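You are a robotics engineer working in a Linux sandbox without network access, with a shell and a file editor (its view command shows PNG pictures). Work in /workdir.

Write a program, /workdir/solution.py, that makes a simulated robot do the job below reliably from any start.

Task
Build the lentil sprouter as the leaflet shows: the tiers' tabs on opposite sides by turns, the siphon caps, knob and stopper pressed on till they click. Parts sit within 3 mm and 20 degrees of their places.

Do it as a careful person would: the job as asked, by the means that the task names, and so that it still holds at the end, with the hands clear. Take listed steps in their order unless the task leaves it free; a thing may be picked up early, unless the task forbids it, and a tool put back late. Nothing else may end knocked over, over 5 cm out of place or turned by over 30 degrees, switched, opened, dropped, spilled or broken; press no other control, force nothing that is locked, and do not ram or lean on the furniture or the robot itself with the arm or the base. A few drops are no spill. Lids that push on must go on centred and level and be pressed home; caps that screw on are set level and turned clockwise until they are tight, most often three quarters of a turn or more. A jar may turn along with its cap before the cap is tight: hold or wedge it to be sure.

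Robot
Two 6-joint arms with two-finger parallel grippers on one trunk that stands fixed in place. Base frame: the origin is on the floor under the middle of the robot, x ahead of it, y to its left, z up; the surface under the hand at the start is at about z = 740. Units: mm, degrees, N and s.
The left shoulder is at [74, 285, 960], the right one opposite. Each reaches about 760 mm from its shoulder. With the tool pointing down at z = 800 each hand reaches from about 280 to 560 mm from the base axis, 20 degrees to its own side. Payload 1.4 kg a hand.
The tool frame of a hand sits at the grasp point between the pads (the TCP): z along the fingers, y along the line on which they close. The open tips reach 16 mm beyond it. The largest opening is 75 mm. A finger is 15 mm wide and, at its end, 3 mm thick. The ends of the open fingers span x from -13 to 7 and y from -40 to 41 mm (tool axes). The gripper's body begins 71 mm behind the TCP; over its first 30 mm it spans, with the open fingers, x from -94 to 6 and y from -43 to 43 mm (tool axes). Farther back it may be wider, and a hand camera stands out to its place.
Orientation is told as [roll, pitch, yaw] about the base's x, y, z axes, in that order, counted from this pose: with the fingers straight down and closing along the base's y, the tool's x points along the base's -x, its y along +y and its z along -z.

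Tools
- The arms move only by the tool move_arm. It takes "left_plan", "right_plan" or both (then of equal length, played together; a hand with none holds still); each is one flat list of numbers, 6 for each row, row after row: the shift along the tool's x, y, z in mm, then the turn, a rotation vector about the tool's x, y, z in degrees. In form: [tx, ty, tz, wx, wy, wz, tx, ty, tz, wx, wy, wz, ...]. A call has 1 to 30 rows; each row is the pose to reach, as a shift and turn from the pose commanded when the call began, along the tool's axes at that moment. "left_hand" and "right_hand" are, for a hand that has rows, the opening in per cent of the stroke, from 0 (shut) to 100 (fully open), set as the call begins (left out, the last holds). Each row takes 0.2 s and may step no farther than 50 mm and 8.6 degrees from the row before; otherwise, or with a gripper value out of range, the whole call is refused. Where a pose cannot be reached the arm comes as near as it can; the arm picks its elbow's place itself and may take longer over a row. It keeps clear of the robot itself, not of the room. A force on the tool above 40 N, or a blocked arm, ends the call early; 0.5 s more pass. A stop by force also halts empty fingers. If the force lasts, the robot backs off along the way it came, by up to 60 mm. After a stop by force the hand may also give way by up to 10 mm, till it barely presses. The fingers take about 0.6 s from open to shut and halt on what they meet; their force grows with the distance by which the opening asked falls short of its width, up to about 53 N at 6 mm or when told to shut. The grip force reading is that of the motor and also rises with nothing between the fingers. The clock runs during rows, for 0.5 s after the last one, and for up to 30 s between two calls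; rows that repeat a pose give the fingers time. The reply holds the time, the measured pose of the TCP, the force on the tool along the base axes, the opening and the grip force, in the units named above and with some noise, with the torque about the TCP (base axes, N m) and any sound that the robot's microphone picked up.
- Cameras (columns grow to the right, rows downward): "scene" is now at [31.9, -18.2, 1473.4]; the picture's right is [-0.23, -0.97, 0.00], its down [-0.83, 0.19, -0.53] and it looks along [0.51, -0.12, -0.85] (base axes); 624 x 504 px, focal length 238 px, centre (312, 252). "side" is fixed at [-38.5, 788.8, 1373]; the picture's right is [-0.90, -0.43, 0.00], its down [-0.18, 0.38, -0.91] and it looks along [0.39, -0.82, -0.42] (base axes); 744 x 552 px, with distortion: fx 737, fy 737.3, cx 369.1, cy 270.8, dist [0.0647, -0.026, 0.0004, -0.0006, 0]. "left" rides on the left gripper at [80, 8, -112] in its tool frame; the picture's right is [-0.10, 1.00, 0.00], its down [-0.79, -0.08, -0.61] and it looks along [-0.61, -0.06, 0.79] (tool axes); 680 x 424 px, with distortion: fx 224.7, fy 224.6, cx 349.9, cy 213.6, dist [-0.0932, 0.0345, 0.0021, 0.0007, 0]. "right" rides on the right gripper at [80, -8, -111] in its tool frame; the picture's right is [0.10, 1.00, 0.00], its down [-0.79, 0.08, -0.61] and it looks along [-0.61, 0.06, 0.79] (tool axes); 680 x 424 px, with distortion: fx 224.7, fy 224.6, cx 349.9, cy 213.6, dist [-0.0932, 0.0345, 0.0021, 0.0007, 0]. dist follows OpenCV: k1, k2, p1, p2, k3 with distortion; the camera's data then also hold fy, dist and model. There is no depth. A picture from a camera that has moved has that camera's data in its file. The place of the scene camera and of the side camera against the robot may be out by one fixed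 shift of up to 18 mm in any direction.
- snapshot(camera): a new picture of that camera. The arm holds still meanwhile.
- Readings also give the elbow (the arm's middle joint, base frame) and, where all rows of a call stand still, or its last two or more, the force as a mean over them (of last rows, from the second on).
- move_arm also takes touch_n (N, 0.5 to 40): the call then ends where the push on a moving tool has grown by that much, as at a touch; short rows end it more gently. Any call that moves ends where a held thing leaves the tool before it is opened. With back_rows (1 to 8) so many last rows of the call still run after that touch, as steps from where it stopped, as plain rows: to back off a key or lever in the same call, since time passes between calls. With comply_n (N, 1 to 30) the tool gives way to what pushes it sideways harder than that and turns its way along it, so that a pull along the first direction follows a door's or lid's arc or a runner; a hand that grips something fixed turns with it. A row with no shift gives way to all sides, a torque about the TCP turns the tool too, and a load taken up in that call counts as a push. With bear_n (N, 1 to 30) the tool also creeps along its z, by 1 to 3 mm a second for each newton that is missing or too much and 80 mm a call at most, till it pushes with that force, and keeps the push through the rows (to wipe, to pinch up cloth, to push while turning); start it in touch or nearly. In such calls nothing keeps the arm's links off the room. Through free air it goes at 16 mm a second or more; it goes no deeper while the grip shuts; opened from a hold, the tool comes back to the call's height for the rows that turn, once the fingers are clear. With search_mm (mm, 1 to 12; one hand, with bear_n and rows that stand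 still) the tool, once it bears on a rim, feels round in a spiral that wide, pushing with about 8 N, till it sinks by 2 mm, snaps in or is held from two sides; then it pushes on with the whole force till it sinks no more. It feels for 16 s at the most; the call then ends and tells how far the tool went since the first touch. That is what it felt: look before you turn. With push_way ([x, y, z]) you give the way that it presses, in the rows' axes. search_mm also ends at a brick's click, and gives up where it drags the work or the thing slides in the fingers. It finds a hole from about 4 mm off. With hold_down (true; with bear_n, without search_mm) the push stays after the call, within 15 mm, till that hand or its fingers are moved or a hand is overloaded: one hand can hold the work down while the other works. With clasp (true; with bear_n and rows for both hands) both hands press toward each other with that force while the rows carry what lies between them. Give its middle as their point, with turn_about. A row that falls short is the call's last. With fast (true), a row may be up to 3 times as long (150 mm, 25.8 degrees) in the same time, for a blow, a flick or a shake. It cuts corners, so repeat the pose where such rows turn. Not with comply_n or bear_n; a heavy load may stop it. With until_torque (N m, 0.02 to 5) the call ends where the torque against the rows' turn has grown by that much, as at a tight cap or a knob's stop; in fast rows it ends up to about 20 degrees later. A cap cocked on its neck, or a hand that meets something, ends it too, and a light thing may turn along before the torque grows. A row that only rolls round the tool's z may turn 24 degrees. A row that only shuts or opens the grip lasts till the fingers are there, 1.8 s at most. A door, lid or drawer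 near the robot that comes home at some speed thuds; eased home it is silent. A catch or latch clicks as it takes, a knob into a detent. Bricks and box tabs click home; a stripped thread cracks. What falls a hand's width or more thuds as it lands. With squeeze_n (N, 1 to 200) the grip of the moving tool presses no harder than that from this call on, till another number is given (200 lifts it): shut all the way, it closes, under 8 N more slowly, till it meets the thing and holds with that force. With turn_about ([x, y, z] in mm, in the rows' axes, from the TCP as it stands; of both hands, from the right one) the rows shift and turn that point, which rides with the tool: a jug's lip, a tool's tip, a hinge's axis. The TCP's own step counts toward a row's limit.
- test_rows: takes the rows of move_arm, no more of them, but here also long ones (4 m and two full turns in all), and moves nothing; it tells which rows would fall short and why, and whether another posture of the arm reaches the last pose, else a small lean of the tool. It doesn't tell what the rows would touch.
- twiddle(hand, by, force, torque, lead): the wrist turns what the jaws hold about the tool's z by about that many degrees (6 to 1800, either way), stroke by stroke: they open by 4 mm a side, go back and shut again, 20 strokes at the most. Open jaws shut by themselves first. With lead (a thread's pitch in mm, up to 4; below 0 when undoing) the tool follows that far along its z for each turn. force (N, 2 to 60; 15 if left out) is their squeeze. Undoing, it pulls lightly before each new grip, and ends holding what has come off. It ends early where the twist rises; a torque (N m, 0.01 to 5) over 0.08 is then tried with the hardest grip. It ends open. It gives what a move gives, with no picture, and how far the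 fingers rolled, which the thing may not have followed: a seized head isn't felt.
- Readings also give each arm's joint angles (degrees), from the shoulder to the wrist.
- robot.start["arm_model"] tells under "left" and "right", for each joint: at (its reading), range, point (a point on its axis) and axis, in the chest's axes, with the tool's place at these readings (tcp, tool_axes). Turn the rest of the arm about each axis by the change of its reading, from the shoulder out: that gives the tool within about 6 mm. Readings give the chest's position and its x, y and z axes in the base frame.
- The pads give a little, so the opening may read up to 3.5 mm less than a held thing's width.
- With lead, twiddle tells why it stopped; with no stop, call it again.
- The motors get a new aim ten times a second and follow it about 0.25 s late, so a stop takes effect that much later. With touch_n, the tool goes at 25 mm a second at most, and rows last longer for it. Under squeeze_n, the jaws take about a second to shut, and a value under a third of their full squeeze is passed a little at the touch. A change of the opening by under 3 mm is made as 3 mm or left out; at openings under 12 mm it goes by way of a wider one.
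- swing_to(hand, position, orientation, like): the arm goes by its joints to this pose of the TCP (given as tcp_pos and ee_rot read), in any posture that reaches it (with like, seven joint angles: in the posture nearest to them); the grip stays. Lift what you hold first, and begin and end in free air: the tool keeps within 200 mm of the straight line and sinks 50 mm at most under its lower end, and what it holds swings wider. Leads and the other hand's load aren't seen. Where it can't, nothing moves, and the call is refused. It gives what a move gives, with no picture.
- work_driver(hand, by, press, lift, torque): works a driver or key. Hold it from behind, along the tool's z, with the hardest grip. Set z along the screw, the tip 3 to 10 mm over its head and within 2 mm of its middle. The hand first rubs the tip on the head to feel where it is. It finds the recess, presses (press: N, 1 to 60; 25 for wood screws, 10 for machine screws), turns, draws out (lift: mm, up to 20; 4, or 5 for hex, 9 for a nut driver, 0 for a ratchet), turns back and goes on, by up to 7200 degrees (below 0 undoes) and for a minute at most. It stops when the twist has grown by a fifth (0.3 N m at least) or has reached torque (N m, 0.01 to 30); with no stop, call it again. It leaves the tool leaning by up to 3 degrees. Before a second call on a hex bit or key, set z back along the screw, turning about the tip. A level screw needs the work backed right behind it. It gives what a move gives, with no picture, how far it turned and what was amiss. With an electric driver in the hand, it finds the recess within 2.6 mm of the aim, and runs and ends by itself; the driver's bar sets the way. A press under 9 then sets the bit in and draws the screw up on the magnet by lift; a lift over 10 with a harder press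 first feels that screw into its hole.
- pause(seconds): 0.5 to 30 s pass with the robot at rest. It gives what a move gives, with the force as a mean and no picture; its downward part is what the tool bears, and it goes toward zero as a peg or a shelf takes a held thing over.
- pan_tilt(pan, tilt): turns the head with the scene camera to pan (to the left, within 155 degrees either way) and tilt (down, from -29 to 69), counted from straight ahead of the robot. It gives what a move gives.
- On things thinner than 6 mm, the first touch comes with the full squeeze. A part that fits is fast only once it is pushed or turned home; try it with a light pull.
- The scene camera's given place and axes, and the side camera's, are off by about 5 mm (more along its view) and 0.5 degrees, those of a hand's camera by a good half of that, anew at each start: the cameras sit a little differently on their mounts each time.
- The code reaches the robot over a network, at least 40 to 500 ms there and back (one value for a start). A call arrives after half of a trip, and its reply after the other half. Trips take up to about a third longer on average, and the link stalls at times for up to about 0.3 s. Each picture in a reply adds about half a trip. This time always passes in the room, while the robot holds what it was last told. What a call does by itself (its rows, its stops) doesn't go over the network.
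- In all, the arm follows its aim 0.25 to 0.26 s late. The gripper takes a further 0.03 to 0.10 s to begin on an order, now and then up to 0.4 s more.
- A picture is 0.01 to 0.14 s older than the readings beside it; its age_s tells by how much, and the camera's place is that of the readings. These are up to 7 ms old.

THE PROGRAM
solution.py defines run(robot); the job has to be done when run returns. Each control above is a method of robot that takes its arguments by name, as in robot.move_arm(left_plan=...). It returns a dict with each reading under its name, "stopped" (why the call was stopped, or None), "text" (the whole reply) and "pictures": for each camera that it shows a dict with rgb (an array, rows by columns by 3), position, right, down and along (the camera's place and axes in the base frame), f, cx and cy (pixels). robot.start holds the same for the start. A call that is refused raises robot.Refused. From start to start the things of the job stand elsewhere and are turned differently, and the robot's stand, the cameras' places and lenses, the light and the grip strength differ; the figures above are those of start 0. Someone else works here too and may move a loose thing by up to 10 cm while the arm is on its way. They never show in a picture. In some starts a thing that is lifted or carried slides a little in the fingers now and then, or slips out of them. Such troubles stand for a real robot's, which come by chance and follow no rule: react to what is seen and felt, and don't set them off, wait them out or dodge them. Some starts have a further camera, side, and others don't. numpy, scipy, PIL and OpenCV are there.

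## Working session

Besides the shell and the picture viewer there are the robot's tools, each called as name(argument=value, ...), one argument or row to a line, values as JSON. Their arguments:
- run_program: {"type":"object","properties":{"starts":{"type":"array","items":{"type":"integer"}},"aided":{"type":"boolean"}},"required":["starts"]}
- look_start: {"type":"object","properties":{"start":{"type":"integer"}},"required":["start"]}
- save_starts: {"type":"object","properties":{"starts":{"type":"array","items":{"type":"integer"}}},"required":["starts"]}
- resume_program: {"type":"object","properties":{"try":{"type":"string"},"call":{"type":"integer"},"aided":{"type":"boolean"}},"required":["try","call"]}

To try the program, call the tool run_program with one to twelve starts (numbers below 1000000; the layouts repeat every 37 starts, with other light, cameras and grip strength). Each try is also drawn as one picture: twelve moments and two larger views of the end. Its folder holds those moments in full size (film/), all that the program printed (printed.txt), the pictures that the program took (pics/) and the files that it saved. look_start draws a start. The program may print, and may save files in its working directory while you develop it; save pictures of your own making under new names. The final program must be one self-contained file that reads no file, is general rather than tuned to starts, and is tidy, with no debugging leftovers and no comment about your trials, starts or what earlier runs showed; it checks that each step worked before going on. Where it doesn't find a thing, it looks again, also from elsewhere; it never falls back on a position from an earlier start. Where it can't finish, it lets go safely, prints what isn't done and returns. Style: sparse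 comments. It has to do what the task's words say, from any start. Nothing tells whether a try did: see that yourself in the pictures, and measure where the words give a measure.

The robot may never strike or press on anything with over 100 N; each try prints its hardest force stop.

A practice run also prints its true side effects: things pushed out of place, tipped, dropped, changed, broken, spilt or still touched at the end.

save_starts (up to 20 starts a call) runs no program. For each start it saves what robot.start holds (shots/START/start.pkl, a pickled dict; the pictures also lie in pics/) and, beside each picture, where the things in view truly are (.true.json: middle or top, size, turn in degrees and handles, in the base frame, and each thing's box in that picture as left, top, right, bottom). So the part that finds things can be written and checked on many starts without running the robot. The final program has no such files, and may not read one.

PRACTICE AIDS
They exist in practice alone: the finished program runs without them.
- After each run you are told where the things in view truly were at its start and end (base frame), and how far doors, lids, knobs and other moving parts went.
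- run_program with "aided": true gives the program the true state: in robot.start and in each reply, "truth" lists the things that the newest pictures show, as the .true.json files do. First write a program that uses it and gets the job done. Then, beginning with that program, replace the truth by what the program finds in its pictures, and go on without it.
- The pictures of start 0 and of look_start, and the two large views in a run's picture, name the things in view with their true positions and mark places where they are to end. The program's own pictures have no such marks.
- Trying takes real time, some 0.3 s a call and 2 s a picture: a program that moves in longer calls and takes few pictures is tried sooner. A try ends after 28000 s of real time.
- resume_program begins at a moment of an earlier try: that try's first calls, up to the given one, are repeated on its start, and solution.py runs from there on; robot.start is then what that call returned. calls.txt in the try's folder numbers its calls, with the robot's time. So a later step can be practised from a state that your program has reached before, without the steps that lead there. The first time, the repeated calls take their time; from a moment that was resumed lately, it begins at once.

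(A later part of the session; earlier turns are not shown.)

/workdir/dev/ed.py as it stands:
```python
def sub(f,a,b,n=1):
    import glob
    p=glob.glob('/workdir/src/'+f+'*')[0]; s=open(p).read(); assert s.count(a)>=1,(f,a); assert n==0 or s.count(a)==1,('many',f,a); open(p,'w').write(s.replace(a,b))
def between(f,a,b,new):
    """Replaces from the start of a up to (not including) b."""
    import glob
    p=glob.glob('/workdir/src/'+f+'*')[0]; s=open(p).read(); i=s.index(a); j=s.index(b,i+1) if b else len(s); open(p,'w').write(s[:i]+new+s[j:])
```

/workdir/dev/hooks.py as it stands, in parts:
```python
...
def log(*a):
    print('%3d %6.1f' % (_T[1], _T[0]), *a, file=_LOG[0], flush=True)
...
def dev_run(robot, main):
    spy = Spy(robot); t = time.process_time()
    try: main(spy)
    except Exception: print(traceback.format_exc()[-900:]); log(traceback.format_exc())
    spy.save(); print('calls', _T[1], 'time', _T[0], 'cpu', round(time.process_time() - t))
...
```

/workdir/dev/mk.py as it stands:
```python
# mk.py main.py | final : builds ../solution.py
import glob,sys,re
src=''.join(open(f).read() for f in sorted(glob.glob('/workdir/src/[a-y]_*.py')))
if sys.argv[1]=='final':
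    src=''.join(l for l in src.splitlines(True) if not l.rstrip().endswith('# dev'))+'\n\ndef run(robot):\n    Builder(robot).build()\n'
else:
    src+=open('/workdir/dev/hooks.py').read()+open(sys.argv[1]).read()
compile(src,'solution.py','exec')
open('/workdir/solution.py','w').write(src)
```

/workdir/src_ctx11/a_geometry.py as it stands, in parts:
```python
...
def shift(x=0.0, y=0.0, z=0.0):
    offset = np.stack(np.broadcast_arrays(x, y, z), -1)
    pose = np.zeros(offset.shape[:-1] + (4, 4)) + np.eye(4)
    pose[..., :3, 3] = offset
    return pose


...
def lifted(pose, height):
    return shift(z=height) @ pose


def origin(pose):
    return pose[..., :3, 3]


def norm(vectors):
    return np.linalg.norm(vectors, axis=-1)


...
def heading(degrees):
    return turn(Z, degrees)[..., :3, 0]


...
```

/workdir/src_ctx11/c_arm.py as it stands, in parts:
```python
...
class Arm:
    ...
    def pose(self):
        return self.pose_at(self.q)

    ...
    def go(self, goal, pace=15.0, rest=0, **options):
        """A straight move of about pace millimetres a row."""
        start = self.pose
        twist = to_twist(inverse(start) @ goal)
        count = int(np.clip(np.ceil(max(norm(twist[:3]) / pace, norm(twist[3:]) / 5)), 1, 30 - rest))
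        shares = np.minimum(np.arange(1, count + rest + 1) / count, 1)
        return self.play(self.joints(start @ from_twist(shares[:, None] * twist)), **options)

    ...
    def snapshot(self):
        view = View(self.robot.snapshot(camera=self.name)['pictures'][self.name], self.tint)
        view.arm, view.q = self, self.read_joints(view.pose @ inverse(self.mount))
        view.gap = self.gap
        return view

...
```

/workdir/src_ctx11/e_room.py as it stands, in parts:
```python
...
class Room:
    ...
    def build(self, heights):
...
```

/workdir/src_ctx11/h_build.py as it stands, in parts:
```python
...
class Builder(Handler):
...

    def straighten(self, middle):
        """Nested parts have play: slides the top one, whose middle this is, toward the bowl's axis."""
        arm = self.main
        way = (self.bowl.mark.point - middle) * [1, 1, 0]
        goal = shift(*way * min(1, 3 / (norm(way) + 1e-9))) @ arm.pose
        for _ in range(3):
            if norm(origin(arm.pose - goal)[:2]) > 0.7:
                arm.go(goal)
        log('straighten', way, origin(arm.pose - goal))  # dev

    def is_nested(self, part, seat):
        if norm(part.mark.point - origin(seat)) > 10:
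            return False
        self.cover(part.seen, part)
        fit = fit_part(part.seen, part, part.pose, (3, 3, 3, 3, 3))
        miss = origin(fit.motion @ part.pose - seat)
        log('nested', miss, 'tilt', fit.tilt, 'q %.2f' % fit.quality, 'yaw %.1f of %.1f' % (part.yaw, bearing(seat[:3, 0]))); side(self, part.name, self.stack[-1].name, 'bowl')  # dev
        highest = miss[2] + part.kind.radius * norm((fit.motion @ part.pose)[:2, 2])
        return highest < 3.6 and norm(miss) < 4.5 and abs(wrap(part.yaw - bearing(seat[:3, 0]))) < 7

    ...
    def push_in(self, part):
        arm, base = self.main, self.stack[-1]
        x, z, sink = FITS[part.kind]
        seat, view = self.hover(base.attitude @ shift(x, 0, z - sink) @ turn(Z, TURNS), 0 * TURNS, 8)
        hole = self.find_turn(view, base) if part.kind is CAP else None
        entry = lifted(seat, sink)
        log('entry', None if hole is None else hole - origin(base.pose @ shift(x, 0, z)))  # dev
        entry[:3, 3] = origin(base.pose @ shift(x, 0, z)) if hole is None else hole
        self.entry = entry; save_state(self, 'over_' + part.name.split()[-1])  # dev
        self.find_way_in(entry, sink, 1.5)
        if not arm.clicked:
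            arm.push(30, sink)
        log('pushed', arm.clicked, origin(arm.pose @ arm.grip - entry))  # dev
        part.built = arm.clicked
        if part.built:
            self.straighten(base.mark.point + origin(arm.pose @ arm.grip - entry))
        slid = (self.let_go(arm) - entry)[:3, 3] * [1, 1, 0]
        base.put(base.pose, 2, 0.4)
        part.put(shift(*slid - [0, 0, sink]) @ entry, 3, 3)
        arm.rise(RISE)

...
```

run_program(
  starts=[123,109,112],
  aided=true,
)

```text
start 123: the program ran to its end; ended at 824 s after 453 calls; force stops 0; side effects: none; picture: runs/050_start123/film.png
truly, at the start (base frame, mm): sprouter catch bowl middle [543.0, -154.0, 765.0], turned -89.0 degrees; green sprouting tier middle [573.0, -371.0, 761.0], turned -135.0 degrees; yellow sprouting tier middle [408.0, 74.0, 761.0], turned 83.0 degrees; orange sprouting tier middle [571.0, 19.0, 761.0], turned 11.0 degrees; sprouter lid middle [379.0, -341.0, 752.0], turned 65.0 degrees; siphon cap middle [376.0, -112.0, 749.0], turned -170.0 degrees; siphon cap middle [422.0, -87.0, 749.0], turned -130.0 degrees; siphon cap middle [392.0, -211.0, 751.0], turned -73.0 degrees; wooden lid knob middle [354.0, -186.0, 754.0], turned -43.0 degrees; filler stopper middle [467.0, -240.0, 752.0], turned -35.0 degrees; vent cap middle [343.0, 224.0, 748.0], turned -89.0 degrees; stuffer crosshead middle [437.0, 285.0, 751.0], turned -85.0 degrees; hand wheel middle [533.0, 221.0, 752.0], turned -89.0 degrees; wing nut middle [346.0, 364.0, 750.0], turned -59.0 degrees; stuffer piston middle [576.0, 317.0, 822.0], turned -149.0 degrees
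truly, at the end (base frame, mm): sprouter catch bowl middle [543.0, -154.0, 765.0], turned -89.0 degrees; green sprouting tier middle [544.0, -164.0, 805.0], turned -89.0 degrees; yellow sprouting tier middle [543.0, -145.0, 841.0], turned 90.0 degrees; orange sprouting tier middle [544.0, -164.0, 877.0], turned -87.0 degrees; sprouter lid middle [543.0, -153.0, 904.0], turned -86.0 degrees; siphon cap middle [543.0, -131.0, 841.0], turned 18.0 degrees; siphon cap middle [544.0, -178.0, 877.0], turned 48.0 degrees; wooden lid knob middle [543.0, -153.0, 916.0], turned 79.0 degrees; filler stopper middle [545.0, -187.0, 915.0], turned 49.0 degrees; wing nut middle [345.0, 449.0, 750.0], turned -119.0 degrees; wing nut middle [346.0, 364.0, 750.0], turned -59.0 degrees; stuffing nozzle middle [374.0, 549.0, 751.0], turned -89.0 degrees; vent cap middle [343.0, 224.0, 748.0], turned -89.0 degrees; stuffer crosshead middle [437.0, 285.0, 751.0], turned -85.0 degrees
The sprouter is built.
calls 453 time 823.4 cpu 92

start 109: the program ran to its end; ended at 603 s after 429 calls; force stops 0; side effects: none; picture: runs/050_start109/film.png
truly, at the start (base frame, mm): sprouter catch bowl middle [648.0, -192.0, 765.0], turned -102.0 degrees; green sprouting tier middle [682.0, -360.0, 761.0], turned -9.0 degrees; yellow sprouting tier middle [496.0, 26.0, 761.0], turned 45.0 degrees; orange sprouting tier middle [677.0, -17.0, 761.0], turned 11.0 degrees; sprouter lid middle [499.0, -420.0, 752.0], turned -58.0 degrees; siphon cap middle [561.0, -76.0, 749.0], turned -52.0 degrees; siphon cap middle [500.0, -121.0, 751.0], turned -113.0 degrees; siphon cap middle [537.0, -143.0, 749.0], turned 60.0 degrees; wooden lid knob middle [447.0, -158.0, 754.0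], turned 30.0 degrees; filler stopper middle [552.0, -328.0, 752.0], turned -123.0 degrees; vent cap middle [449.0, 188.0, 748.0], turned -89.0 degrees; stuffer crosshead middle [543.0, 250.0, 751.0], turned -85.0 degrees; wing nut middle [452.0, 328.0, 750.0], turned -59.0 degrees
truly, at the end (base frame, mm): sprouter catch bowl middle [606.0, -237.0, 765.0], turned -105.0 degrees; green sprouting tier middle [606.0, -248.0, 805.0], turned -90.0 degrees; yellow sprouting tier middle [606.0, -229.0, 841.0], turned 93.0 degrees; orange sprouting tier middle [608.0, -249.0, 877.0], turned -85.0 degrees; sprouter lid middle [607.0, -239.0, 904.0], turned -87.0 degrees; siphon cap middle [605.0, -215.0, 841.0], turned -152.0 degrees; wooden lid knob middle [607.0, -239.0, 916.0], turned 74.0 degrees; filler stopper middle [609.0, -274.0, 915.0], turned -132.0 degrees; wing nut middle [451.0, 413.0, 750.0], turned -119.0 degrees; wing nut middle [452.0, 328.0, 750.0], turned -59.0 degrees; stuffing nozzle middle [480.0, 514.0, 751.0], turned -89.0 degrees
The sprouter is built.
calls 429 time 603.3 cpu 76

start 112: the program ran to its end; ended at 736 s after 443 calls; force stops 0; side effects: none; picture: runs/050_start112/film.png
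truly, at the start (base frame, mm): sprouter catch bowl middle [543.0, 176.0, 765.0], turned -44.0 degrees; green sprouting tier middle [687.0, 77.0, 761.0], turned 36.0 degrees; yellow sprouting tier middle [266.0, 249.0, 761.0], turned -96.0 degrees; orange sprouting tier middle [433.0, 318.0, 761.0], turned 51.0 degrees; sprouter lid middle [577.0, -106.0, 752.0], turned 67.0 degrees; siphon cap middle [400.0, 149.0, 749.0], turned 26.0 degrees; siphon cap middle [564.0, 37.0, 751.0], turned -45.0 degrees; siphon cap middle [424.0, 82.0, 749.0], turned 67.0 degrees; wooden lid knob middle [437.0, -30.0, 754.0], turned -25.0 degrees; filler stopper middle [377.0, 46.0, 752.0], turned 62.0 degrees; hand wheel middle [270.0, 433.0, 752.0], turned -44.0 degrees; stuffer crosshead middle [157.0, 410.0, 751.0], turned -40.0 degrees; stuffer piston middle [234.0, 532.0, 822.0], turned -104.0 degrees
truly, at the end (base frame, mm): sprouter catch bowl middle [543.0, 175.0, 765.0], turned -44.0 degrees; green sprouting tier middle [550.0, 167.0, 805.0], turned -48.0 degrees; yellow sprouting tier middle [538.0, 181.0, 841.0], turned 132.0 degrees; orange sprouting tier middle [552.0, 166.0, 877.0], turned -51.0 degrees; sprouter lid middle [546.0, 173.0, 904.0], turned -50.0 degrees; wooden lid knob middle [546.0, 173.0, 916.0], turned 81.0 degrees; filler stopper middle [569.0, 146.0, 915.0], turned 162.0 degrees; hand wheel middle [270.0, 433.0, 752.0], turned -44.0 degrees; stuffer crosshead middle [157.0, 410.0, 751.0], turned -40.0 degrees; stuffer piston middle [234.0, 532.0, 822.0], turned -104.0 degrees
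The sprouter is built.
calls 443 time 735.5 cpu 81
```

```bash
cd /workdir/runs; for s in 112 109; do echo == $s; grep -E "TRUTH (sprouter|green|yellow|orange)|straighten|nested|  held (green|yellow|orange|lid)|DONE|poke" 050_start$s/out.txt | sed 's/ sprouting//; s/sprouter //' | cut -c1-125; done
```

```text
== 112
 23   41.5 DONE finding the parts
 26   54.8 DONE placing the bowl
 51   95.9   held green tier Fit shown 0.84 q 0.90 [-1.19 -7.46 -1.79] [-4.29  0.83]
 56  103.6 poke [0. 0. 0.] [ 0.94  0.35 -5.81]
 59  106.5 straighten [-1.43  0.52 -0.  ] [ 1.1   0.23 -0.07]
 64  116.0 nested [ 1.62 -0.33  0.19] tilt [-0.04  0.57] q 0.91 yaw -48.0 of -43.5
 65  116.0 TRUTH catch bowl [543. 176. 765.] yaw -44.0 tilt 0 [740.0, 790.0]
 65  116.0 TRUTH green tier [543.44 175.55 805.  ] yaw -49.0 tilt 0 [784.0, 826.0]
 65  116.0 DONE stacking the green tier
126  229.9 poke [0. 0. 0.] [ -0.65   0.53 -19.17]
127  230.8 straighten [ 0.07 -0.81 -0.  ] [-0.15  0.42 -0.14]
130  234.4 TRUTH green tier [543.44 175.55 805.  ] yaw -49.0 tilt 0 [784.0, 826.0]
130  234.4 DONE pressing a cap into the green tier
147  266.3   held yellow tier Fit shown 0.71 q 0.99 [-0.41 -0.86 -0.04] [-0.85 -2.12]
152  274.2 poke [0. 0. 0.] [-0.09 -0.38 -4.79]
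154  276.1 straighten [-1.51  0.2  -0.  ] [ 0.57 -0.12 -0.69]
159  283.3 nested [-0.03 -0.46  1.48] tilt [-0.26  0.43] q 0.98 yaw 133.3 of 131.5
160  283.3 TRUTH catch bowl [543. 176. 765.] yaw -44.0 tilt 0 [740.0, 790.0]
160  283.3 TRUTH green tier [543.31 174.43 805.  ] yaw -48.0 tilt 0 [784.0, 826.0]
160  283.3 TRUTH yellow tier [543.69 174.57 841.  ] yaw 132.0 tilt 0 [820.0, 862.0]
160  283.3 DONE stacking the yellow tier
216  405.4 poke [0. 0. 0.] [  0.07   0.09 -19.22]
223  413.4 straighten [-1.19 -0.14 -0.  ] [ 0.52 -0.46 -0.07]
226  417.0 TRUTH yellow tier [543.69 173.57 841.  ] yaw 132.0 tilt 0 [820.0, 862.0]
226  417.0 DONE pressing a cap into the yellow tier
244  450.5   held orange tier Fit shown 0.75 q 0.90 [-2.51  1.11  0.5 ] [-0.43  0.65]
248  456.8 poke [0. 0. 0.] [-0.03  0.2  -5.44]
251  459.8 straighten [-1.12  2.03 -0.  ] [ 0.81 -0.43 -0.37]
256  465.8 nested [-0.25 -0.55  0.48] tilt [-0.44  0.5 ] q 0.92 yaw -50.8 of -46.9
257  465.8 TRUTH catch bowl [543. 175. 765.] yaw -44.0 tilt 0 [740.0, 790.0]
257  465.8 TRUTH yellow tier [543.69 173.57 841.  ] yaw 132.0 tilt 0 [820.0, 862.0]
257  465.8 TRUTH orange tier [543.84 172.88 877.  ] yaw -52.0 tilt 0 [856.0, 898.0]
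257  465.8 DONE stacking the orange tier
283  508.8 poke [0. 0. 0.] [  0.17   0.24 -19.81]
290  516.2 straighten [-0.15  2.6  -0.  ] [ 0.99 -0.21 -0.11]
293  519.8 TRUTH orange tier [544.84 172.88 877.  ] yaw -52.0 tilt 0 [856.0, 898.0]
293  519.8 DONE pressing a cap into the orange tier
312  547.5   held lid Fit shown 0.94 q 0.27 [-0.45 -0.65 -7.23] [ 2.62 -0.05]
317  555.2 poke [0. 0. 0.] [ 0.47  1.   -7.32]
319  557.1 straighten [-2.53  0.68 -0.  ] [-0.2  -0.28 -0.63]
324  566.1 nested [-2.65 -1.24  0.36] tilt [-0.16  0.09] q 1.00 yaw -8.7 of -50.8
325  566.1 TRUTH catch bowl [543. 175. 765.] yaw -44.0 tilt 0 [740.0, 790.0]
325  566.1 TRUTH orange tier [542.71 172.77 877.  ] yaw -51.0 tilt 0 [856.0, 898.0]
325  566.1 TRUTH lid [542. 173. 904.] yaw -9.0 tilt 0 [892.0, 916.0]
337  582.0   held lid SpotFit shown 1.00 q 1.00 [-0.15  0.33 -0.56] [-0.1   0.06]
342  589.9 poke [0. 0. 0.] [ 0.53 -0.55 -6.12]
344  591.8 straighten [-2.36  1.85 -0.  ] [ 0.49 -0.35 -0.15]
349  598.6 nested [-1.32 -0.69  0.06] tilt [-0.09 -0.  ] q 1.00 yaw -50.6 of -50.8
350  598.6 TRUTH catch bowl [543. 175. 765.] yaw -44.0 tilt 0 [740.0, 790.0]
350  598.6 TRUTH orange tier [543.71 173.77 877.  ] yaw -51.0 tilt 0 [856.0, 898.0]
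350  598.6 TRUTH lid [542. 174. 904.] yaw -51.0 tilt 0 [892.0, 916.0]
350  598.6 DONE putting the lid on
375  639.2 poke [0. 0. 0.] [1.57 1.02 2.12]
381  647.8 poke [-0.5  0.   0. ] [ -1.64  -0.01 -11.28]
396  664.3 straighten [ 0.9   2.43 -0.  ] [-0.18  0.07  0.31]
399  668.0 TRUTH lid [545. 173. 904.] yaw -51.0 tilt 0 [892.0, 916.0]
399  668.0 DONE pressing the knob on
426  713.7 poke [0. 0. 0.] [-0.36 -0.   -8.69]
437  725.2 straighten [-4.04 -0.15 -0.  ] [ 2.18 -0.21  0.71]
440  728.8 TRUTH lid [546. 173. 904.] yaw -50.0 tilt 0 [892.0, 916.0]
440  728.8 DONE pressing the stopper on
== 109
 23   32.9 DONE finding the parts
 46   75.6 TRUTH catch bowl [ 605. -237.  767.] yaw -105.0 tilt 2 [739.0, 795.0]
 49   79.2 TRUTH catch bowl [ 606. -237.  765.] yaw -105.0 tilt 0 [740.0, 790.0]
 52   82.9 DONE placing the bowl
 79  119.5   held green tier Fit shown 0.81 q 0.88 [ 1.48 -0.89 -0.69] [ 1.13 -0.44]
 84  126.2 poke [0. 0. 0.] [ 1.1 -0.9 -6.6]
 87  128.7 straighten [-1.39  1.86 -0.  ] [-0.28 -0.06  0.52]
 92  136.0 nested [-0.86 -0.16 -1.  ] tilt [0.56 0.93] q 0.95 yaw -91.3 of -90.0
 93  136.0 TRUTH catch bowl [ 606. -237.  765.] yaw -105.0 tilt 0 [740.0, 790.0]
 93  136.0 TRUTH green tier [ 605. -237.  805.] yaw -90.0 tilt 0 [784.0, 826.0]
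 93  136.0 DONE stacking the green tier
146  220.1 poke [0. 0. 0.] [  1.41  -0.   -17.82]
153  226.1 straighten [-0.75 -1.73 -0.  ] [0.44 0.26 0.18]
156  229.3 TRUTH green tier [ 606. -237.  805.] yaw -90.0 tilt 0 [784.0, 826.0]
156  229.3 DONE pressing a cap into the green tier
172  253.1   held yellow tier Fit shown 0.71 q 0.99 [-1.85 -0.17 -1.07] [0.25 0.07]
177  259.9 poke [0. 0. 0.] [ 0.41 -0.51 -5.66]
180  262.2 straighten [-1.06  0.79 -0.  ] [-0.62  0.52 -0.4 ]
185  267.8 nested [-0.51  0.7   0.48] tilt [0.16 0.4 ] q 0.88 yaw 92.7 of 88.3
186  267.8 TRUTH catch bowl [ 606. -237.  765.] yaw -105.0 tilt 0 [740.0, 790.0]
186  267.8 TRUTH green tier [ 606. -238.  805.] yaw -90.0 tilt 0 [784.0, 826.0]
186  267.8 TRUTH yellow tier [ 605.35 -237.99  841.  ] yaw 92.0 tilt 0 [820.0, 862.0]
186  267.8 DONE stacking the yellow tier
238  358.7 poke [0. 0. 0.] [  0.45   0.2  -18.03]
242  362.4 straighten [ 0.58  0.48 -0.  ] [-0.48 -0.48  0.1 ]
245  365.5 TRUTH yellow tier [ 604.35 -237.99  841.  ] yaw 92.0 tilt 0 [820.0, 862.0]
245  365.5 DONE pressing a cap into the yellow tier
278  406.5   held orange tier Fit shown 0.83 q 0.83 [ 1.39 -1.1  -1.04] [-0.43  0.5 ]
284  414.7 poke [0. 0. 0.] [ 0.09 -0.89 -6.61]
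286  416.3 straighten [ 0.12  4.08 -0.  ] [ 0.04  0.56 -0.19]
291  423.0 nested [0.91 0.69 0.28] tilt [0.34 0.49] q 0.86 yaw -86.9 of -87.4
292  423.0 TRUTH catch bowl [ 606. -237.  765.] yaw -105.0 tilt 0 [740.0, 790.0]
292  423.0 TRUTH yellow tier [ 605.35 -238.99  841.  ] yaw 92.0 tilt 0 [820.0, 862.0]
292  423.0 TRUTH orange tier [ 606.13 -238.04  877.  ] yaw -85.0 tilt 0 [856.0, 898.0]
292  423.0 DONE stacking the orange tier
318  460.3 poke [0. 0. 0.] [  0.87  -0.3  -17.15]
322  464.1 straighten [-0.3   0.39 -0.  ] [ 0.3  -0.39  0.  ]
325  467.2 TRUTH orange tier [ 606.13 -240.04  877.  ] yaw -85.0 tilt 0 [856.0, 898.0]
325  467.2 DONE pressing a cap into the orange tier
340  487.3   held lid SpotFit shown 0.85 q 1.00 [ 0.24 -0.09  0.48] [0.25 0.17]
344  492.9 poke [0. 0. 0.] [ 1.23 -0.2  -3.86]
346  494.5 straighten [-3.5   2.16 -0.  ] [-0.13 -0.36 -0.2 ]
351  500.9 nested [-1.18  0.13  0.56] tilt [-0.1   0.28] q 1.00 yaw -88.4 of -88.5
352  500.9 TRUTH catch bowl [ 606. -237.  765.] yaw -105.0 tilt 0 [740.0, 790.0]
352  500.9 TRUTH orange tier [ 606.13 -239.04  877.  ] yaw -85.0 tilt 0 [856.0, 898.0]
352  500.9 TRUTH lid [ 605. -239.  904.] yaw -88.0 tilt 0 [892.0, 916.0]
352  500.9 DONE putting the lid on
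376  534.2 poke [0. 0. 0.] [  2.26  -0.55 -13.48]
384  541.6 straighten [-2.58  3.01 -0.  ] [ 1.61 -0.4   0.05]
387  545.6 TRUTH lid [ 608. -240.  904.] yaw -88.0 tilt 0 [892.0, 916.0]
387  545.6 DONE pressing the knob on
410  582.2 poke [0. 0. 0.] [ 1.14 -1.17 -8.15]
423  594.1 straighten [-3.9   0.25 -0.  ] [1.41 0.03 0.38]
426  597.3 TRUTH lid [ 607. -239.  904.] yaw -87.0 tilt 0 [892.0, 916.0]
426  597.3 DONE pressing the stopper on
```

```bash
cd /workdir/runs; awk '$1>=420 && $1<=441' 050_start112/out.txt | grep -v -E "sight|look" | cut -c1-200; echo; awk '$1>=374 && $1<=388' 050_start109/out.txt | grep -v -E "sight|look" | cut -c1-200
```

```text
420  703.8   play left 3 {} -> [552.19 156.98 954.79] err [ 2.73 -0.41  1.56 -0.11  1.02 -0.41] F [ 3.3 -0.9  1.4] gap 18.9 None None []
421  704.8   play left 1 {} -> [554.35 156.82 951.46] err [ 0.06  0.23  0.69  0.09 -0.28 -0.08] F [ 2.4 -0.2  0.5] gap 19.2 None None []
422  705.8   play left 1 {} -> [553.21 156.52 947.99] err [ 0.63 -0.46 -0.25  0.09 -0.28 -0.08] F [2.3 0.1 0.7] gap 19.2 None None []
423  707.8   play left 8 {'touch_n': 4} -> [554.1  157.32 942.62] err [-5.35  0.77 -9.05  0.04 -0.18 -0.16] F [-0.5  0.6  0.3] gap 19.2 stopped in row 6 (left hand): the force on the tool changed by a
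424  709.4   play left 6 {'touch_n': 4} -> [554.22 156.44 941.92] err [-5.36 -0.04 -8.24  0.19 -0.18 -0.08] F [-1.6  0.4 -1.2] gap 19.2 stopped in row 4 (left hand): the force on the tool changed by a
425  711.9   play left 7 {'touch_n': 10} -> [553.38 156.67 935.37] err [-2.06 -0.06 -5.08 -0.15  0.1   0.26] F [-3.5  0.6  0.1] gap 19.2 stopped in row 7 (left hand): the force on the tool changed by 
426  713.7   play left 3 {'touch_n': 10} -> [553.56 156.84 935.48] err [-2.21  0.2  -5.1   0.    0.1   0.17] F [-2.1  0.7 -0.6] gap 19.2 stopped in row 3 (left hand): the force on the tool changed by 
426  713.7 poke [0. 0. 0.] [-0.36 -0.   -8.69]
427  714.6   play left 1 {} -> [553.73 157.33 934.31] err [-9.04  0.93 -1.38 -0.08 -2.01  0.06] F [-1.4 -0.1  4.6] gap 19.2 None None []
427  714.6     push 5.0 lead [-0.06  0.18  0.31  1.52 -0.09 -0.05] off [ 0.17  0.49 -1.16] F [-1.4 -0.1  4.6]
428  715.7   play left 1 {} -> [552.87 156.85 933.32] err [-13.2    0.33  -2.95  -0.17  -3.06   0.18] F [-2.1  1.1  7.6] gap 19.2 None None []
428  715.7     push 7.5 lead [ 0.05  0.55  0.09  2.43 -0.01 -0.04] off [-0.69  0.01 -2.16] F [-2.1  1.1  7.6]
429  716.7   play left 1 {} -> [552.78 156.28 932.75] err [-18.09  -0.07  -4.44  -0.16  -4.02   0.3 ] F [-2.5  0.7  9.9] gap 19.2 None None []
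429  716.7     push 10.0 lead [ 0.11  0.55  0.6   2.88 -0.05 -0.08] off [-0.78 -0.56 -2.73] F [-2.5  0.7  9.9]
430  717.7   play left 1 {} -> [552.83 157.24 932.19] err [-22.38   1.08  -5.82  -0.15  -4.97   0.25] F [ 1.1 -0.1 10.6] gap 19.2 None None []
430  717.7     push 12.5 lead [-0.03  0.63  0.86  3.49 -0.19 -0.11] off [-0.73  0.4  -3.29] F [ 1.1 -0.1 10.6]
431  718.7   play left 1 {} -> [552.72 157.25 931.22] err [-26.62   1.23  -6.82  -0.24  -5.93   0.19] F [-0.2  0.2 14.7] gap 19.2 None None []
431  718.7     push 15.0 lead [-0.01  0.7   1.05  4.19 -0.16 -0.02] off [-0.84  0.41 -4.25] F [-0.2  0.2 14.7]
432  719.6   play left 1 {} -> [551.5  157.54 930.31] err [-29.96   1.25  -8.71  -0.28  -6.78   0.22] F [-2.1  1.8 17.1] gap 19.2 None None []
432  719.6     push 17.5 lead [-0.    0.97  1.01  4.81 -0.17 -0.01] off [-2.06  0.69 -5.17] F [-2.1  1.8 17.1]
433  720.6   play left 1 {} -> [550.32 157.53 928.56] err [-33.02   0.99  -9.82  -0.28  -7.74   0.33] F [-0.4 -0.8 20.2] gap 19.2 None snap []
433  720.6 HEARD snap
433  720.6     push 20.0 lead [ 0.03  1.36  0.56  5.82 -0.23 -0.07] off [-3.24  0.68 -6.92] F [-0.4 -0.8 20.2]
434  722.3   play left 4 {} -> [554.07 157.81 932.65] err [-5.08  1.66 -2.14 -0.05 -0.8  -0.09] F [-2.6  1.1  4.8] gap 19.2 None None []
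434  722.3 pushed True [  0.19   0.93 -11.5 ]
435  723.3   play left 1 {} -> [553.2  156.23 932.92] err [-2.35 -0.67  0.89  0.04 -0.4   0.09] F [0.  0.7 9.8] gap 19.2 None None []
436  724.3   play left 1 {} -> [552.96 156.79 932.92] err [-1.97 -0.22  0.55 -0.06 -0.7   0.09] F [ 1.2 -0.6  8.3] gap 19.2 None None []
437  725.2   play left 1 {} -> [553.24 157.49 933.36] err [-2.22  0.58  0.36 -0.01 -0.3   0.  ] F [ 1.7 -0.2  7. ] gap 19.2 None None []
437  725.2 straighten [-4.04 -0.15 -0.  ] [ 2.18 -0.21  0.71]
438  727.0   play left 4 {'left_hand': 46.666666666666664} -> [548.38 158.96 930.42] err [ 5.97 -0.34  0.37 -0.1   1.2   0.01] F [-0.4 -0.5  0.9] gap 35.3 None None []
439  728.8   play left 5 {} -> [545.98 159.09 967.7 ] err [ 3.41 -0.75  1.4   0.05  0.5   0.09] F [-2.3  1.  -1.5] gap 35.3 None None []
440  728.8 TRUTH sprouter lid [546. 173. 904.] yaw -50.0 tilt 0 [892.0, 916.0]
440  728.8 TRUTH filler stopper [569. 146. 915.] yaw 162.0 tilt 0 [903.0, 926.0]
440  728.8 DONE pressing the stopper on
441  731.0   play left 5 {} -> [ 548.09  158.54 1008.41] err [-2.23  0.22  0.18  0.   -0.7  -0.01] F [-2.2  0.4 -1.2] gap 35.3 None None []
441  731.0 travel left [ 224.45  240.15 1020.  ] [-21.3  -12.35 105.86  81.17  90.01  -0.41] cost 421 lack 0 of 27

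374  530.6   play right 12 {'touch_n': 4} -> [ 602.78 -239.43  943.38] err [-10.03   0.42 -12.11  -0.15  -0.23   0.01] F [-1.2  0.  -1. ] gap 24.5 stopped in row 6 (right hand): the force on the tool 
375  531.9   play right 8 {'touch_n': 4} -> [ 603.38 -240.22  943.67] err [-10.93  -0.02 -11.82  -0.19  -0.33   0.08] F [-2.5  0.2  0. ] gap 24.5 stopped in row 3 (right hand): the force on the tool c
376  534.2   play right 9 {'touch_n': 10} -> [ 603.77 -239.96  931.15] err [-2.86  0.41 -3.48  0.06 -0.2   0.08] F [0.4 1.  6.1] gap 24.5 None None []
376  534.2 poke [0. 0. 0.] [  2.26  -0.55 -13.48]
377  535.0   play right 1 {} -> [ 602.95 -239.85  929.77] err [-10.5    3.42  -1.41  -0.81  -2.34   0.91] F [-1.7  0.2 10.9] gap 24.5 None None []
377  535.0     push 5.0 lead [ 0.05  0.48 -0.17  2.3  -0.53  0.07] off [-0.82  0.12 -1.38] F [-1.7  0.2 10.9]
378  535.8   play right 1 {} -> [ 602.76 -239.16  928.36] err [-15.88   5.72  -2.72  -1.1   -3.71   1.32] F [-1.6 -0.3 13. ] gap 24.5 None None []
378  535.8     push 7.5 lead [-0.07  0.7  -0.19  3.46 -1.08  0.06] off [-1.01  0.8  -2.79] F [-1.6 -0.3 13. ]
379  536.5   play right 1 {} -> [ 602.23 -240.04  926.98] err [-21.58   6.39  -3.9   -1.43  -4.79   1.79] F [-1.4 -0.5 13.3] gap 24.5 None snap []
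379  536.5 HEARD snap
379  536.5     push 10.0 lead [ 0.06  0.89 -0.03  4.32 -1.31  0.1 ] off [-1.54 -0.08 -4.17] F [-1.4 -0.5 13.3]
380  537.9   play right 4 {} -> [ 603.05 -241.24  929.12] err [-2.33 -0.7  -1.01 -0.16 -0.6  -0.08] F [-3.6  1.2  5.2] gap 24.5 None None []
381  539.3   play right 4 {} -> [ 603.14 -241.24  929.32] err [-0.19  0.05 -0.1  -0.06  0.1  -0.08] F [-3.5 -0.2  4.2] gap 24.5 None None []
381  539.3 pushed True [  1.77  -1.78 -15.28]
382  540.1   play right 1 {} -> [ 603.07 -239.86  929.31] err [-1.66  0.06  1.25 -0.05 -0.2  -0.09] F [-1.2 -0.3  6.9] gap 24.5 None None []
383  540.9   play right 1 {} -> [ 602.79 -239.46  929.6 ] err [-1.48  0.29  0.74 -0.09 -0.3  -0.01] F [1.5 0.8 6.7] gap 24.5 None None []
384  541.6   play right 1 {} -> [ 602.8  -239.36  929.38] err [-1.32  0.37  0.87 -0.13 -0.51  0.07] F [-1.8  0.3  7. ] gap 24.5 None None []
384  541.6 straighten [-2.58  3.01 -0.  ] [ 1.61 -0.4   0.05]
385  544.1   play right 4 {'right_hand': 53.333333333333336} -> [ 603.22 -239.57  930.85] err [-1.27  0.01 -0.91 -0.02 -0.3  -0.16] F [-0.5  0.6 -0.6] gap 39.5 None None []
386  545.6   play right 5 {} -> [ 598.43 -237.84  963.93] err [ 8.28 -0.63  2.53  0.52  1.7   0.17] F [-3.  -0.5 -0.2] gap 39.5 None None []
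387  545.6 TRUTH sprouter lid [ 608. -240.  904.] yaw -88.0 tilt 0 [892.0, 916.0]
387  545.6 TRUTH wooden lid knob [ 608. -240.  916.] yaw 73.0 tilt 0 [902.0, 930.0]
387  545.6 DONE pressing the knob on
387  545.6 travel right [ 551.65 -356.89  833.05] [-10.86  57.22  53.04  68.25  91.06  81.32] cost 401 lack 0 of 27
```

```bash
cd /workdir/dev && cat > e19.py <<'E'
from ed import *
between('h_','    def straighten(self, middle):','    def is_nested(',"""    def straighten(self, middle, lift=0.0):
        \"\"\"Nested parts have play: slides the top one, whose middle this is, toward the bowl's axis.\"\"\"
        arm = self.main
        way = (self.bowl.mark.point - middle) * [1, 1, 0]
        # The soft wrist drags nothing along while it still bears down.
        raised = lifted(arm.pose, lift)
        for _ in range(4):
            if arm.pose[2, 3] < raised[2, 3] - 0.8:
                arm.go(raised)
        log('raised', origin(arm.pose - raised))  # dev
        goal = shift(*way * min(1, 3 / (norm(way) + 1e-9))) @ raised
        for _ in range(4):
            if norm(origin(arm.pose - goal)[:2]) > 0.7:
                arm.go(goal)
        log('straighten', way, origin(arm.pose - goal))  # dev

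""")
sub('h_',"self.straighten(base.mark.point + origin(arm.pose @ arm.grip - entry))","self.straighten(base.mark.point + origin(arm.pose @ arm.grip - entry), 2.5)")
E
cat ed.py; python e19.py; sed -n '/def straighten/,/def stack_on/p' ../src/h_build.py; ls ../runs/050_start112/*.pkl ../runs/050_start109/*.pkl
```

```text
def sub(f,a,b,n=1):
    import glob
    p=glob.glob('/workdir/src/'+f+'*')[0]; s=open(p).read(); assert s.count(a)>=1,(f,a); assert n==0 or s.count(a)==1,('many',f,a); open(p,'w').write(s.replace(a,b))
def between(f,a,b,new):
    """Replaces from the start of a up to (not including) b."""
    import glob
    p=glob.glob('/workdir/src/'+f+'*')[0]; s=open(p).read(); i=s.index(a); j=s.index(b,i+1) if b else len(s); open(p,'w').write(s[:i]+new+s[j:])
    def straighten(self, middle, lift=0.0):
        """Nested parts have play: slides the top one, whose middle this is, toward the bowl's axis."""
        arm = self.main
        way = (self.bowl.mark.point - middle) * [1, 1, 0]
        # The soft wrist drags nothing along while it still bears down.
        raised = lifted(arm.pose, lift)
        for _ in range(4):
            if arm.pose[2, 3] < raised[2, 3] - 0.8:
                arm.go(raised)
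        log('raised', origin(arm.pose - raised))  # dev
        goal = shift(*way * min(1, 3 / (norm(way) + 1e-9))) @ raised
        for _ in range(4):
            if norm(origin(arm.pose - goal)[:2]) > 0.7:
                arm.go(goal)
        log('straighten', way, origin(arm.pose - goal))  # dev

    def is_nested(self, part, seat):
        if norm(part.mark.point - origin(seat)) > 10:
            return False
        self.cover(part.seen, part)
        fit = fit_part(part.seen, part, part.pose, (3, 3, 3, 3, 3))
        miss = origin(fit.motion @ part.pose - seat)
        log('nested', miss, 'tilt', fit.tilt, 'q %.2f' % fit.quality, 'yaw %.1f of %.1f' % (part.yaw, bearing(seat[:3, 0]))); side(self, part.name, self.stack[-1].name, 'bowl')  # dev
        highest = miss[2] + part.kind.radius * norm((fit.motion @ part.pose)[:2, 2])
        return highest < 3.6 and norm(miss) < 4.5 and abs(wrap(part.yaw - bearing(seat[:3, 0]))) < 7

    def stack_on(self, part):
../runs/050_start109/calls.pkl
../runs/050_start109/state_023_done1.pkl
../runs/050_start109/state_052_done2.pkl
../runs/050_start109/state_079_over_green.pkl
../runs/050_start109/state_093_done3.pkl
../runs/050_start109/state_141_over_cap.pkl
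../runs/050_start109/state_156_done4.pkl
../runs/050_start109/state_172_over_yellow.pkl
../runs/050_start109/state_186_done5.pkl
../runs/050_start109/state_233_over_cap.pkl
../runs/050_start109/state_245_done6.pkl
../runs/050_start109/state_278_over_orange.pkl
../runs/050_start109/state_292_done7.pkl
../runs/050_start109/state_313_over_cap.pkl
../runs/050_start109/state_325_done8.pkl
../runs/050_start109/state_340_over_lid.pkl
../runs/050_start109/state_352_done9.pkl
../runs/050_start109/state_370_over_knob.pkl
../runs/050_start109/state_387_done10.pkl
../runs/050_start109/state_406_over_stopper.pkl
../runs/050_start109/state_426_done11.pkl
../runs/050_start112/calls.pkl
../runs/050_start112/state_023_done1.pkl
../runs/050_start112/state_026_done2.pkl
../runs/050_start112/state_051_over_green.pkl
../runs/050_start112/state_065_done3.pkl
../runs/050_start112/state_117_over_cap.pkl
../runs/050_start112/state_130_done4.pkl
../runs/050_start112/state_147_over_yellow.pkl
../runs/050_start112/state_160_done5.pkl
../runs/050_start112/state_210_over_cap.pkl
../runs/050_start112/state_226_done6.pkl
../runs/050_start112/state_244_over_orange.pkl
../runs/050_start112/state_257_done7.pkl
../runs/050_start112/state_277_over_cap.pkl
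../runs/050_start112/state_293_done8.pkl
../runs/050_start112/state_312_over_lid.pkl
../runs/050_start112/state_337_over_lid.pkl
../runs/050_start112/state_350_done9.pkl
../runs/050_start112/state_370_over_knob.pkl
../runs/050_start112/state_399_done10.pkl
../runs/050_start112/state_419_over_stopper.pkl
../runs/050_start112/state_440_done11.pkl
```

```bash
cd /workdir/dev && cat > x14.py <<'E'
def offsets(cell):
    cell.robot.snapshot(camera='scene')
    at = {}
    for t in cell.robot.truth or []:
        for k in ('bowl', 'green', 'yellow', 'orange', 'sprouter lid'):
            if k in t['name']: at[k] = (np.array(t['centre']) - ('tier' in t['name']) * 10 * heading(t['yaw']))[:2]
    if 'bowl' in at: print('OFFSETS', {k: round(float(norm(v - at['bowl'])), 1) for k, v in at.items() if k != 'bowl'})
def main(robot):
    cell = Builder(robot); cell.build(); offsets(cell)
def run(robot): dev_run(robot, main)
E
python mk.py x14.py
```

```text
(no output)
```

run_program(
  starts=[112,109,149,155],
  aided=true,
)

```text
start 112: the program ran to its end; ended at 850 s after 525 calls; force stops 0; side effects: none; picture: runs/051_start112/film.png
truly, at the start (base frame, mm): sprouter catch bowl middle [543.0, 176.0, 765.0], turned -44.0 degrees; green sprouting tier middle [687.0, 77.0, 761.0], turned 36.0 degrees; yellow sprouting tier middle [266.0, 249.0, 761.0], turned -96.0 degrees; orange sprouting tier middle [433.0, 318.0, 761.0], turned 51.0 degrees; sprouter lid middle [577.0, -106.0, 752.0], turned 67.0 degrees; siphon cap middle [400.0, 149.0, 749.0], turned 26.0 degrees; siphon cap middle [564.0, 37.0, 751.0], turned -45.0 degrees; siphon cap middle [424.0, 82.0, 749.0], turned 67.0 degrees; wooden lid knob middle [437.0, -30.0, 754.0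], turned -25.0 degrees; filler stopper middle [377.0, 46.0, 752.0], turned 62.0 degrees; hand wheel middle [270.0, 433.0, 752.0], turned -44.0 degrees; stuffer crosshead middle [157.0, 410.0, 751.0], turned -40.0 degrees; stuffer piston middle [234.0, 532.0, 822.0], turned -104.0 degrees
truly, at the end (base frame, mm): sprouter catch bowl middle [543.0, 175.0, 765.0], turned -44.0 degrees; green sprouting tier middle [551.0, 168.0, 805.0], turned -42.0 degrees; yellow sprouting tier middle [536.0, 180.0, 841.0], turned 140.0 degrees; orange sprouting tier middle [552.0, 168.0, 877.0], turned -42.0 degrees; sprouter lid middle [544.0, 176.0, 904.0], turned -41.0 degrees; wooden lid knob middle [544.0, 176.0, 916.0], turned 107.0 degrees; filler stopper middle [571.0, 153.0, 915.0], turned 140.0 degrees; hand wheel middle [270.0, 433.0, 752.0], turned -44.0 degrees; stuffer crosshead middle [157.0, 410.0, 751.0], turned -40.0 degrees; stuffer piston middle [234.0, 532.0, 822.0], turned -104.0 degrees
The sprouter is built.
OFFSETS {'green': 0.6, 'yellow': 1.6, 'orange': 1.6, 'sprouter lid': 1.4}
calls 525 time 849.1 cpu 95

start 109: the program ran to its end; ended at 618 s after 454 calls; force stops 0; side effects: none; picture: runs/051_start109/film.png
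truly, at the start (base frame, mm): sprouter catch bowl middle [648.0, -192.0, 765.0], turned -102.0 degrees; green sprouting tier middle [682.0, -360.0, 761.0], turned -9.0 degrees; yellow sprouting tier middle [496.0, 26.0, 761.0], turned 45.0 degrees; orange sprouting tier middle [677.0, -17.0, 761.0], turned 11.0 degrees; sprouter lid middle [499.0, -420.0, 752.0], turned -58.0 degrees; siphon cap middle [561.0, -76.0, 749.0], turned -52.0 degrees; siphon cap middle [500.0, -121.0, 751.0], turned -113.0 degrees; siphon cap middle [537.0, -143.0, 749.0], turned 60.0 degrees; wooden lid knob middle [447.0, -158.0, 754.0], turned 30.0 degrees; filler stopper middle [552.0, -328.0, 752.0], turned -123.0 degrees; vent cap middle [449.0, 188.0, 748.0], turned -89.0 degrees; stuffer crosshead middle [543.0, 250.0, 751.0], turned -85.0 degrees; wing nut middle [452.0, 328.0, 750.0], turned -59.0 degrees
truly, at the end (base frame, mm): sprouter catch bowl middle [608.0, -236.0, 765.0], turned -103.0 degrees; green sprouting tier middle [608.0, -246.0, 805.0], turned -92.0 degrees; yellow sprouting tier middle [607.0, -226.0, 841.0], turned 91.0 degrees; orange sprouting tier middle [608.0, -246.0, 877.0], turned -85.0 degrees; sprouter lid middle [608.0, -235.0, 904.0], turned -88.0 degrees; siphon cap middle [607.0, -212.0, 841.0], turned 5.0 degrees; wooden lid knob middle [608.0, -235.0, 916.0], turned 61.0 degrees; filler stopper middle [609.0, -270.0, 915.0], turned -122.0 degrees; wing nut middle [451.0, 413.0, 750.0], turned -119.0 degrees; wing nut middle [452.0, 328.0, 750.0], turned -59.0 degrees; stuffing nozzle middle [480.0, 514.0, 751.0], turned -89.0 degrees
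The sprouter is built.
OFFSETS {'green': 0.3, 'yellow': 0.8, 'orange': 0.9, 'sprouter lid': 1.0}
calls 454 time 618.0 cpu 76

start 149: the program ran to its end; ended at 824 s after 551 calls; force stops 0; side effects: none; picture: runs/051_start149/film.png
truly, at the start (base frame, mm): sprouter catch bowl middle [543.0, 176.0, 765.0], turned -44.0 degrees; green sprouting tier middle [687.0, 77.0, 761.0], turned 36.0 degrees; yellow sprouting tier middle [266.0, 249.0, 761.0], turned -96.0 degrees; orange sprouting tier middle [433.0, 318.0, 761.0], turned 51.0 degrees; sprouter lid middle [577.0, -106.0, 752.0], turned 67.0 degrees; siphon cap middle [400.0, 149.0, 749.0], turned 26.0 degrees; siphon cap middle [564.0, 37.0, 751.0], turned -45.0 degrees; siphon cap middle [424.0, 82.0, 749.0], turned 67.0 degrees; wooden lid knob middle [437.0, -30.0, 754.0], turned -25.0 degrees; filler stopper middle [377.0, 46.0, 752.0], turned 62.0 degrees; hand wheel middle [270.0, 433.0, 752.0], turned -44.0 degrees; stuffer crosshead middle [157.0, 410.0, 751.0], turned -40.0 degrees; stuffer piston middle [234.0, 532.0, 822.0], turned -104.0 degrees; leaflet middle [716.0, 354.0, 873.0], turned -44.0 degrees; wing nut middle [37.0, 402.0, 750.0], turned -14.0 degrees
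truly, at the end (base frame, mm): sprouter catch bowl middle [543.0, 176.0, 765.0], turned -44.0 degrees; green sprouting tier middle [551.0, 168.0, 805.0], turned -44.0 degrees; yellow sprouting tier middle [537.0, 182.0, 841.0], turned 136.0 degrees; orange sprouting tier middle [553.0, 168.0, 877.0], turned -44.0 degrees; sprouter lid middle [545.0, 175.0, 904.0], turned -43.0 degrees; wooden lid knob middle [545.0, 175.0, 916.0], turned 102.0 degrees; filler stopper middle [571.0, 151.0, 915.0], turned 176.0 degrees; hand wheel middle [270.0, 433.0, 752.0], turned -44.0 degrees; stuffer crosshead middle [157.0, 410.0, 751.0], turned -40.0 degrees; stuffer piston middle [234.0, 532.0, 822.0], turned -104.0 degrees; wing nut middle [37.0, 402.0, 750.0], turned -14.0 degrees
Trouble: the siphon cap slipped out of the fingers.
The sprouter is built.
OFFSETS {'green': 1.3, 'yellow': 1.5, 'orange': 3.0, 'sprouter lid': 2.2}
calls 551 time 824.2 cpu 113

start 155: the program ran to its end; ended at 600 s after 410 calls; force stops 0; side effects: none; picture: runs/051_start155/film.png
truly, at the start (base frame, mm): sprouter catch bowl middle [543.0, 176.0, 765.0], turned -44.0 degrees; green sprouting tier middle [686.0, 61.0, 761.0], turned 10.0 degrees; yellow sprouting tier middle [294.0, 239.0, 761.0], turned 101.0 degrees; orange sprouting tier middle [440.0, 317.0, 761.0], turned 56.0 degrees; sprouter lid middle [592.0, -120.0, 752.0], turned -26.0 degrees; siphon cap middle [394.0, 118.0, 749.0], turned -26.0 degrees; siphon cap middle [446.0, 77.0, 751.0], turned -37.0 degrees; siphon cap middle [565.0, 62.0, 749.0], turned 52.0 degrees; wooden lid knob middle [363.0, 66.0, 754.0], turned -16.0 degrees; filler stopper middle [488.0, 29.0, 752.0],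 turned -84.0 degrees; hand wheel middle [270.0, 433.0, 752.0], turned -44.0 degrees; stuffer crosshead middle [157.0, 410.0, 751.0], turned -40.0 degrees; stuffer piston middle [234.0, 532.0, 822.0], turned -104.0 degrees; leaflet middle [716.0, 354.0, 873.0], turned -44.0 degrees
truly, at the end (base frame, mm): sprouter catch bowl middle [543.0, 176.0, 765.0], turned -44.0 degrees; green sprouting tier middle [550.0, 169.0, 805.0], turned -43.0 degrees; yellow sprouting tier middle [535.0, 184.0, 841.0], turned 135.0 degrees; orange sprouting tier middle [551.0, 170.0, 877.0], turned -44.0 degrees; sprouter lid middle [544.0, 178.0, 904.0], turned -44.0 degrees; wooden lid knob middle [544.0, 178.0, 916.0], turned 80.0 degrees; filler stopper middle [569.0, 154.0, 915.0], turned -29.0 degrees; stuffer crosshead middle [157.0, 410.0, 751.0], turned -40.0 degrees; hand wheel middle [270.0, 433.0, 752.0], turned -44.0 degrees; stuffer piston middle [234.0, 532.0, 822.0], turned -104.0 degrees
The sprouter is built.
OFFSETS {'green': 0.4, 'yellow': 1.3, 'orange': 1.2, 'sprouter lid': 2.2}
calls 410 time 599.8 cpu 66
```

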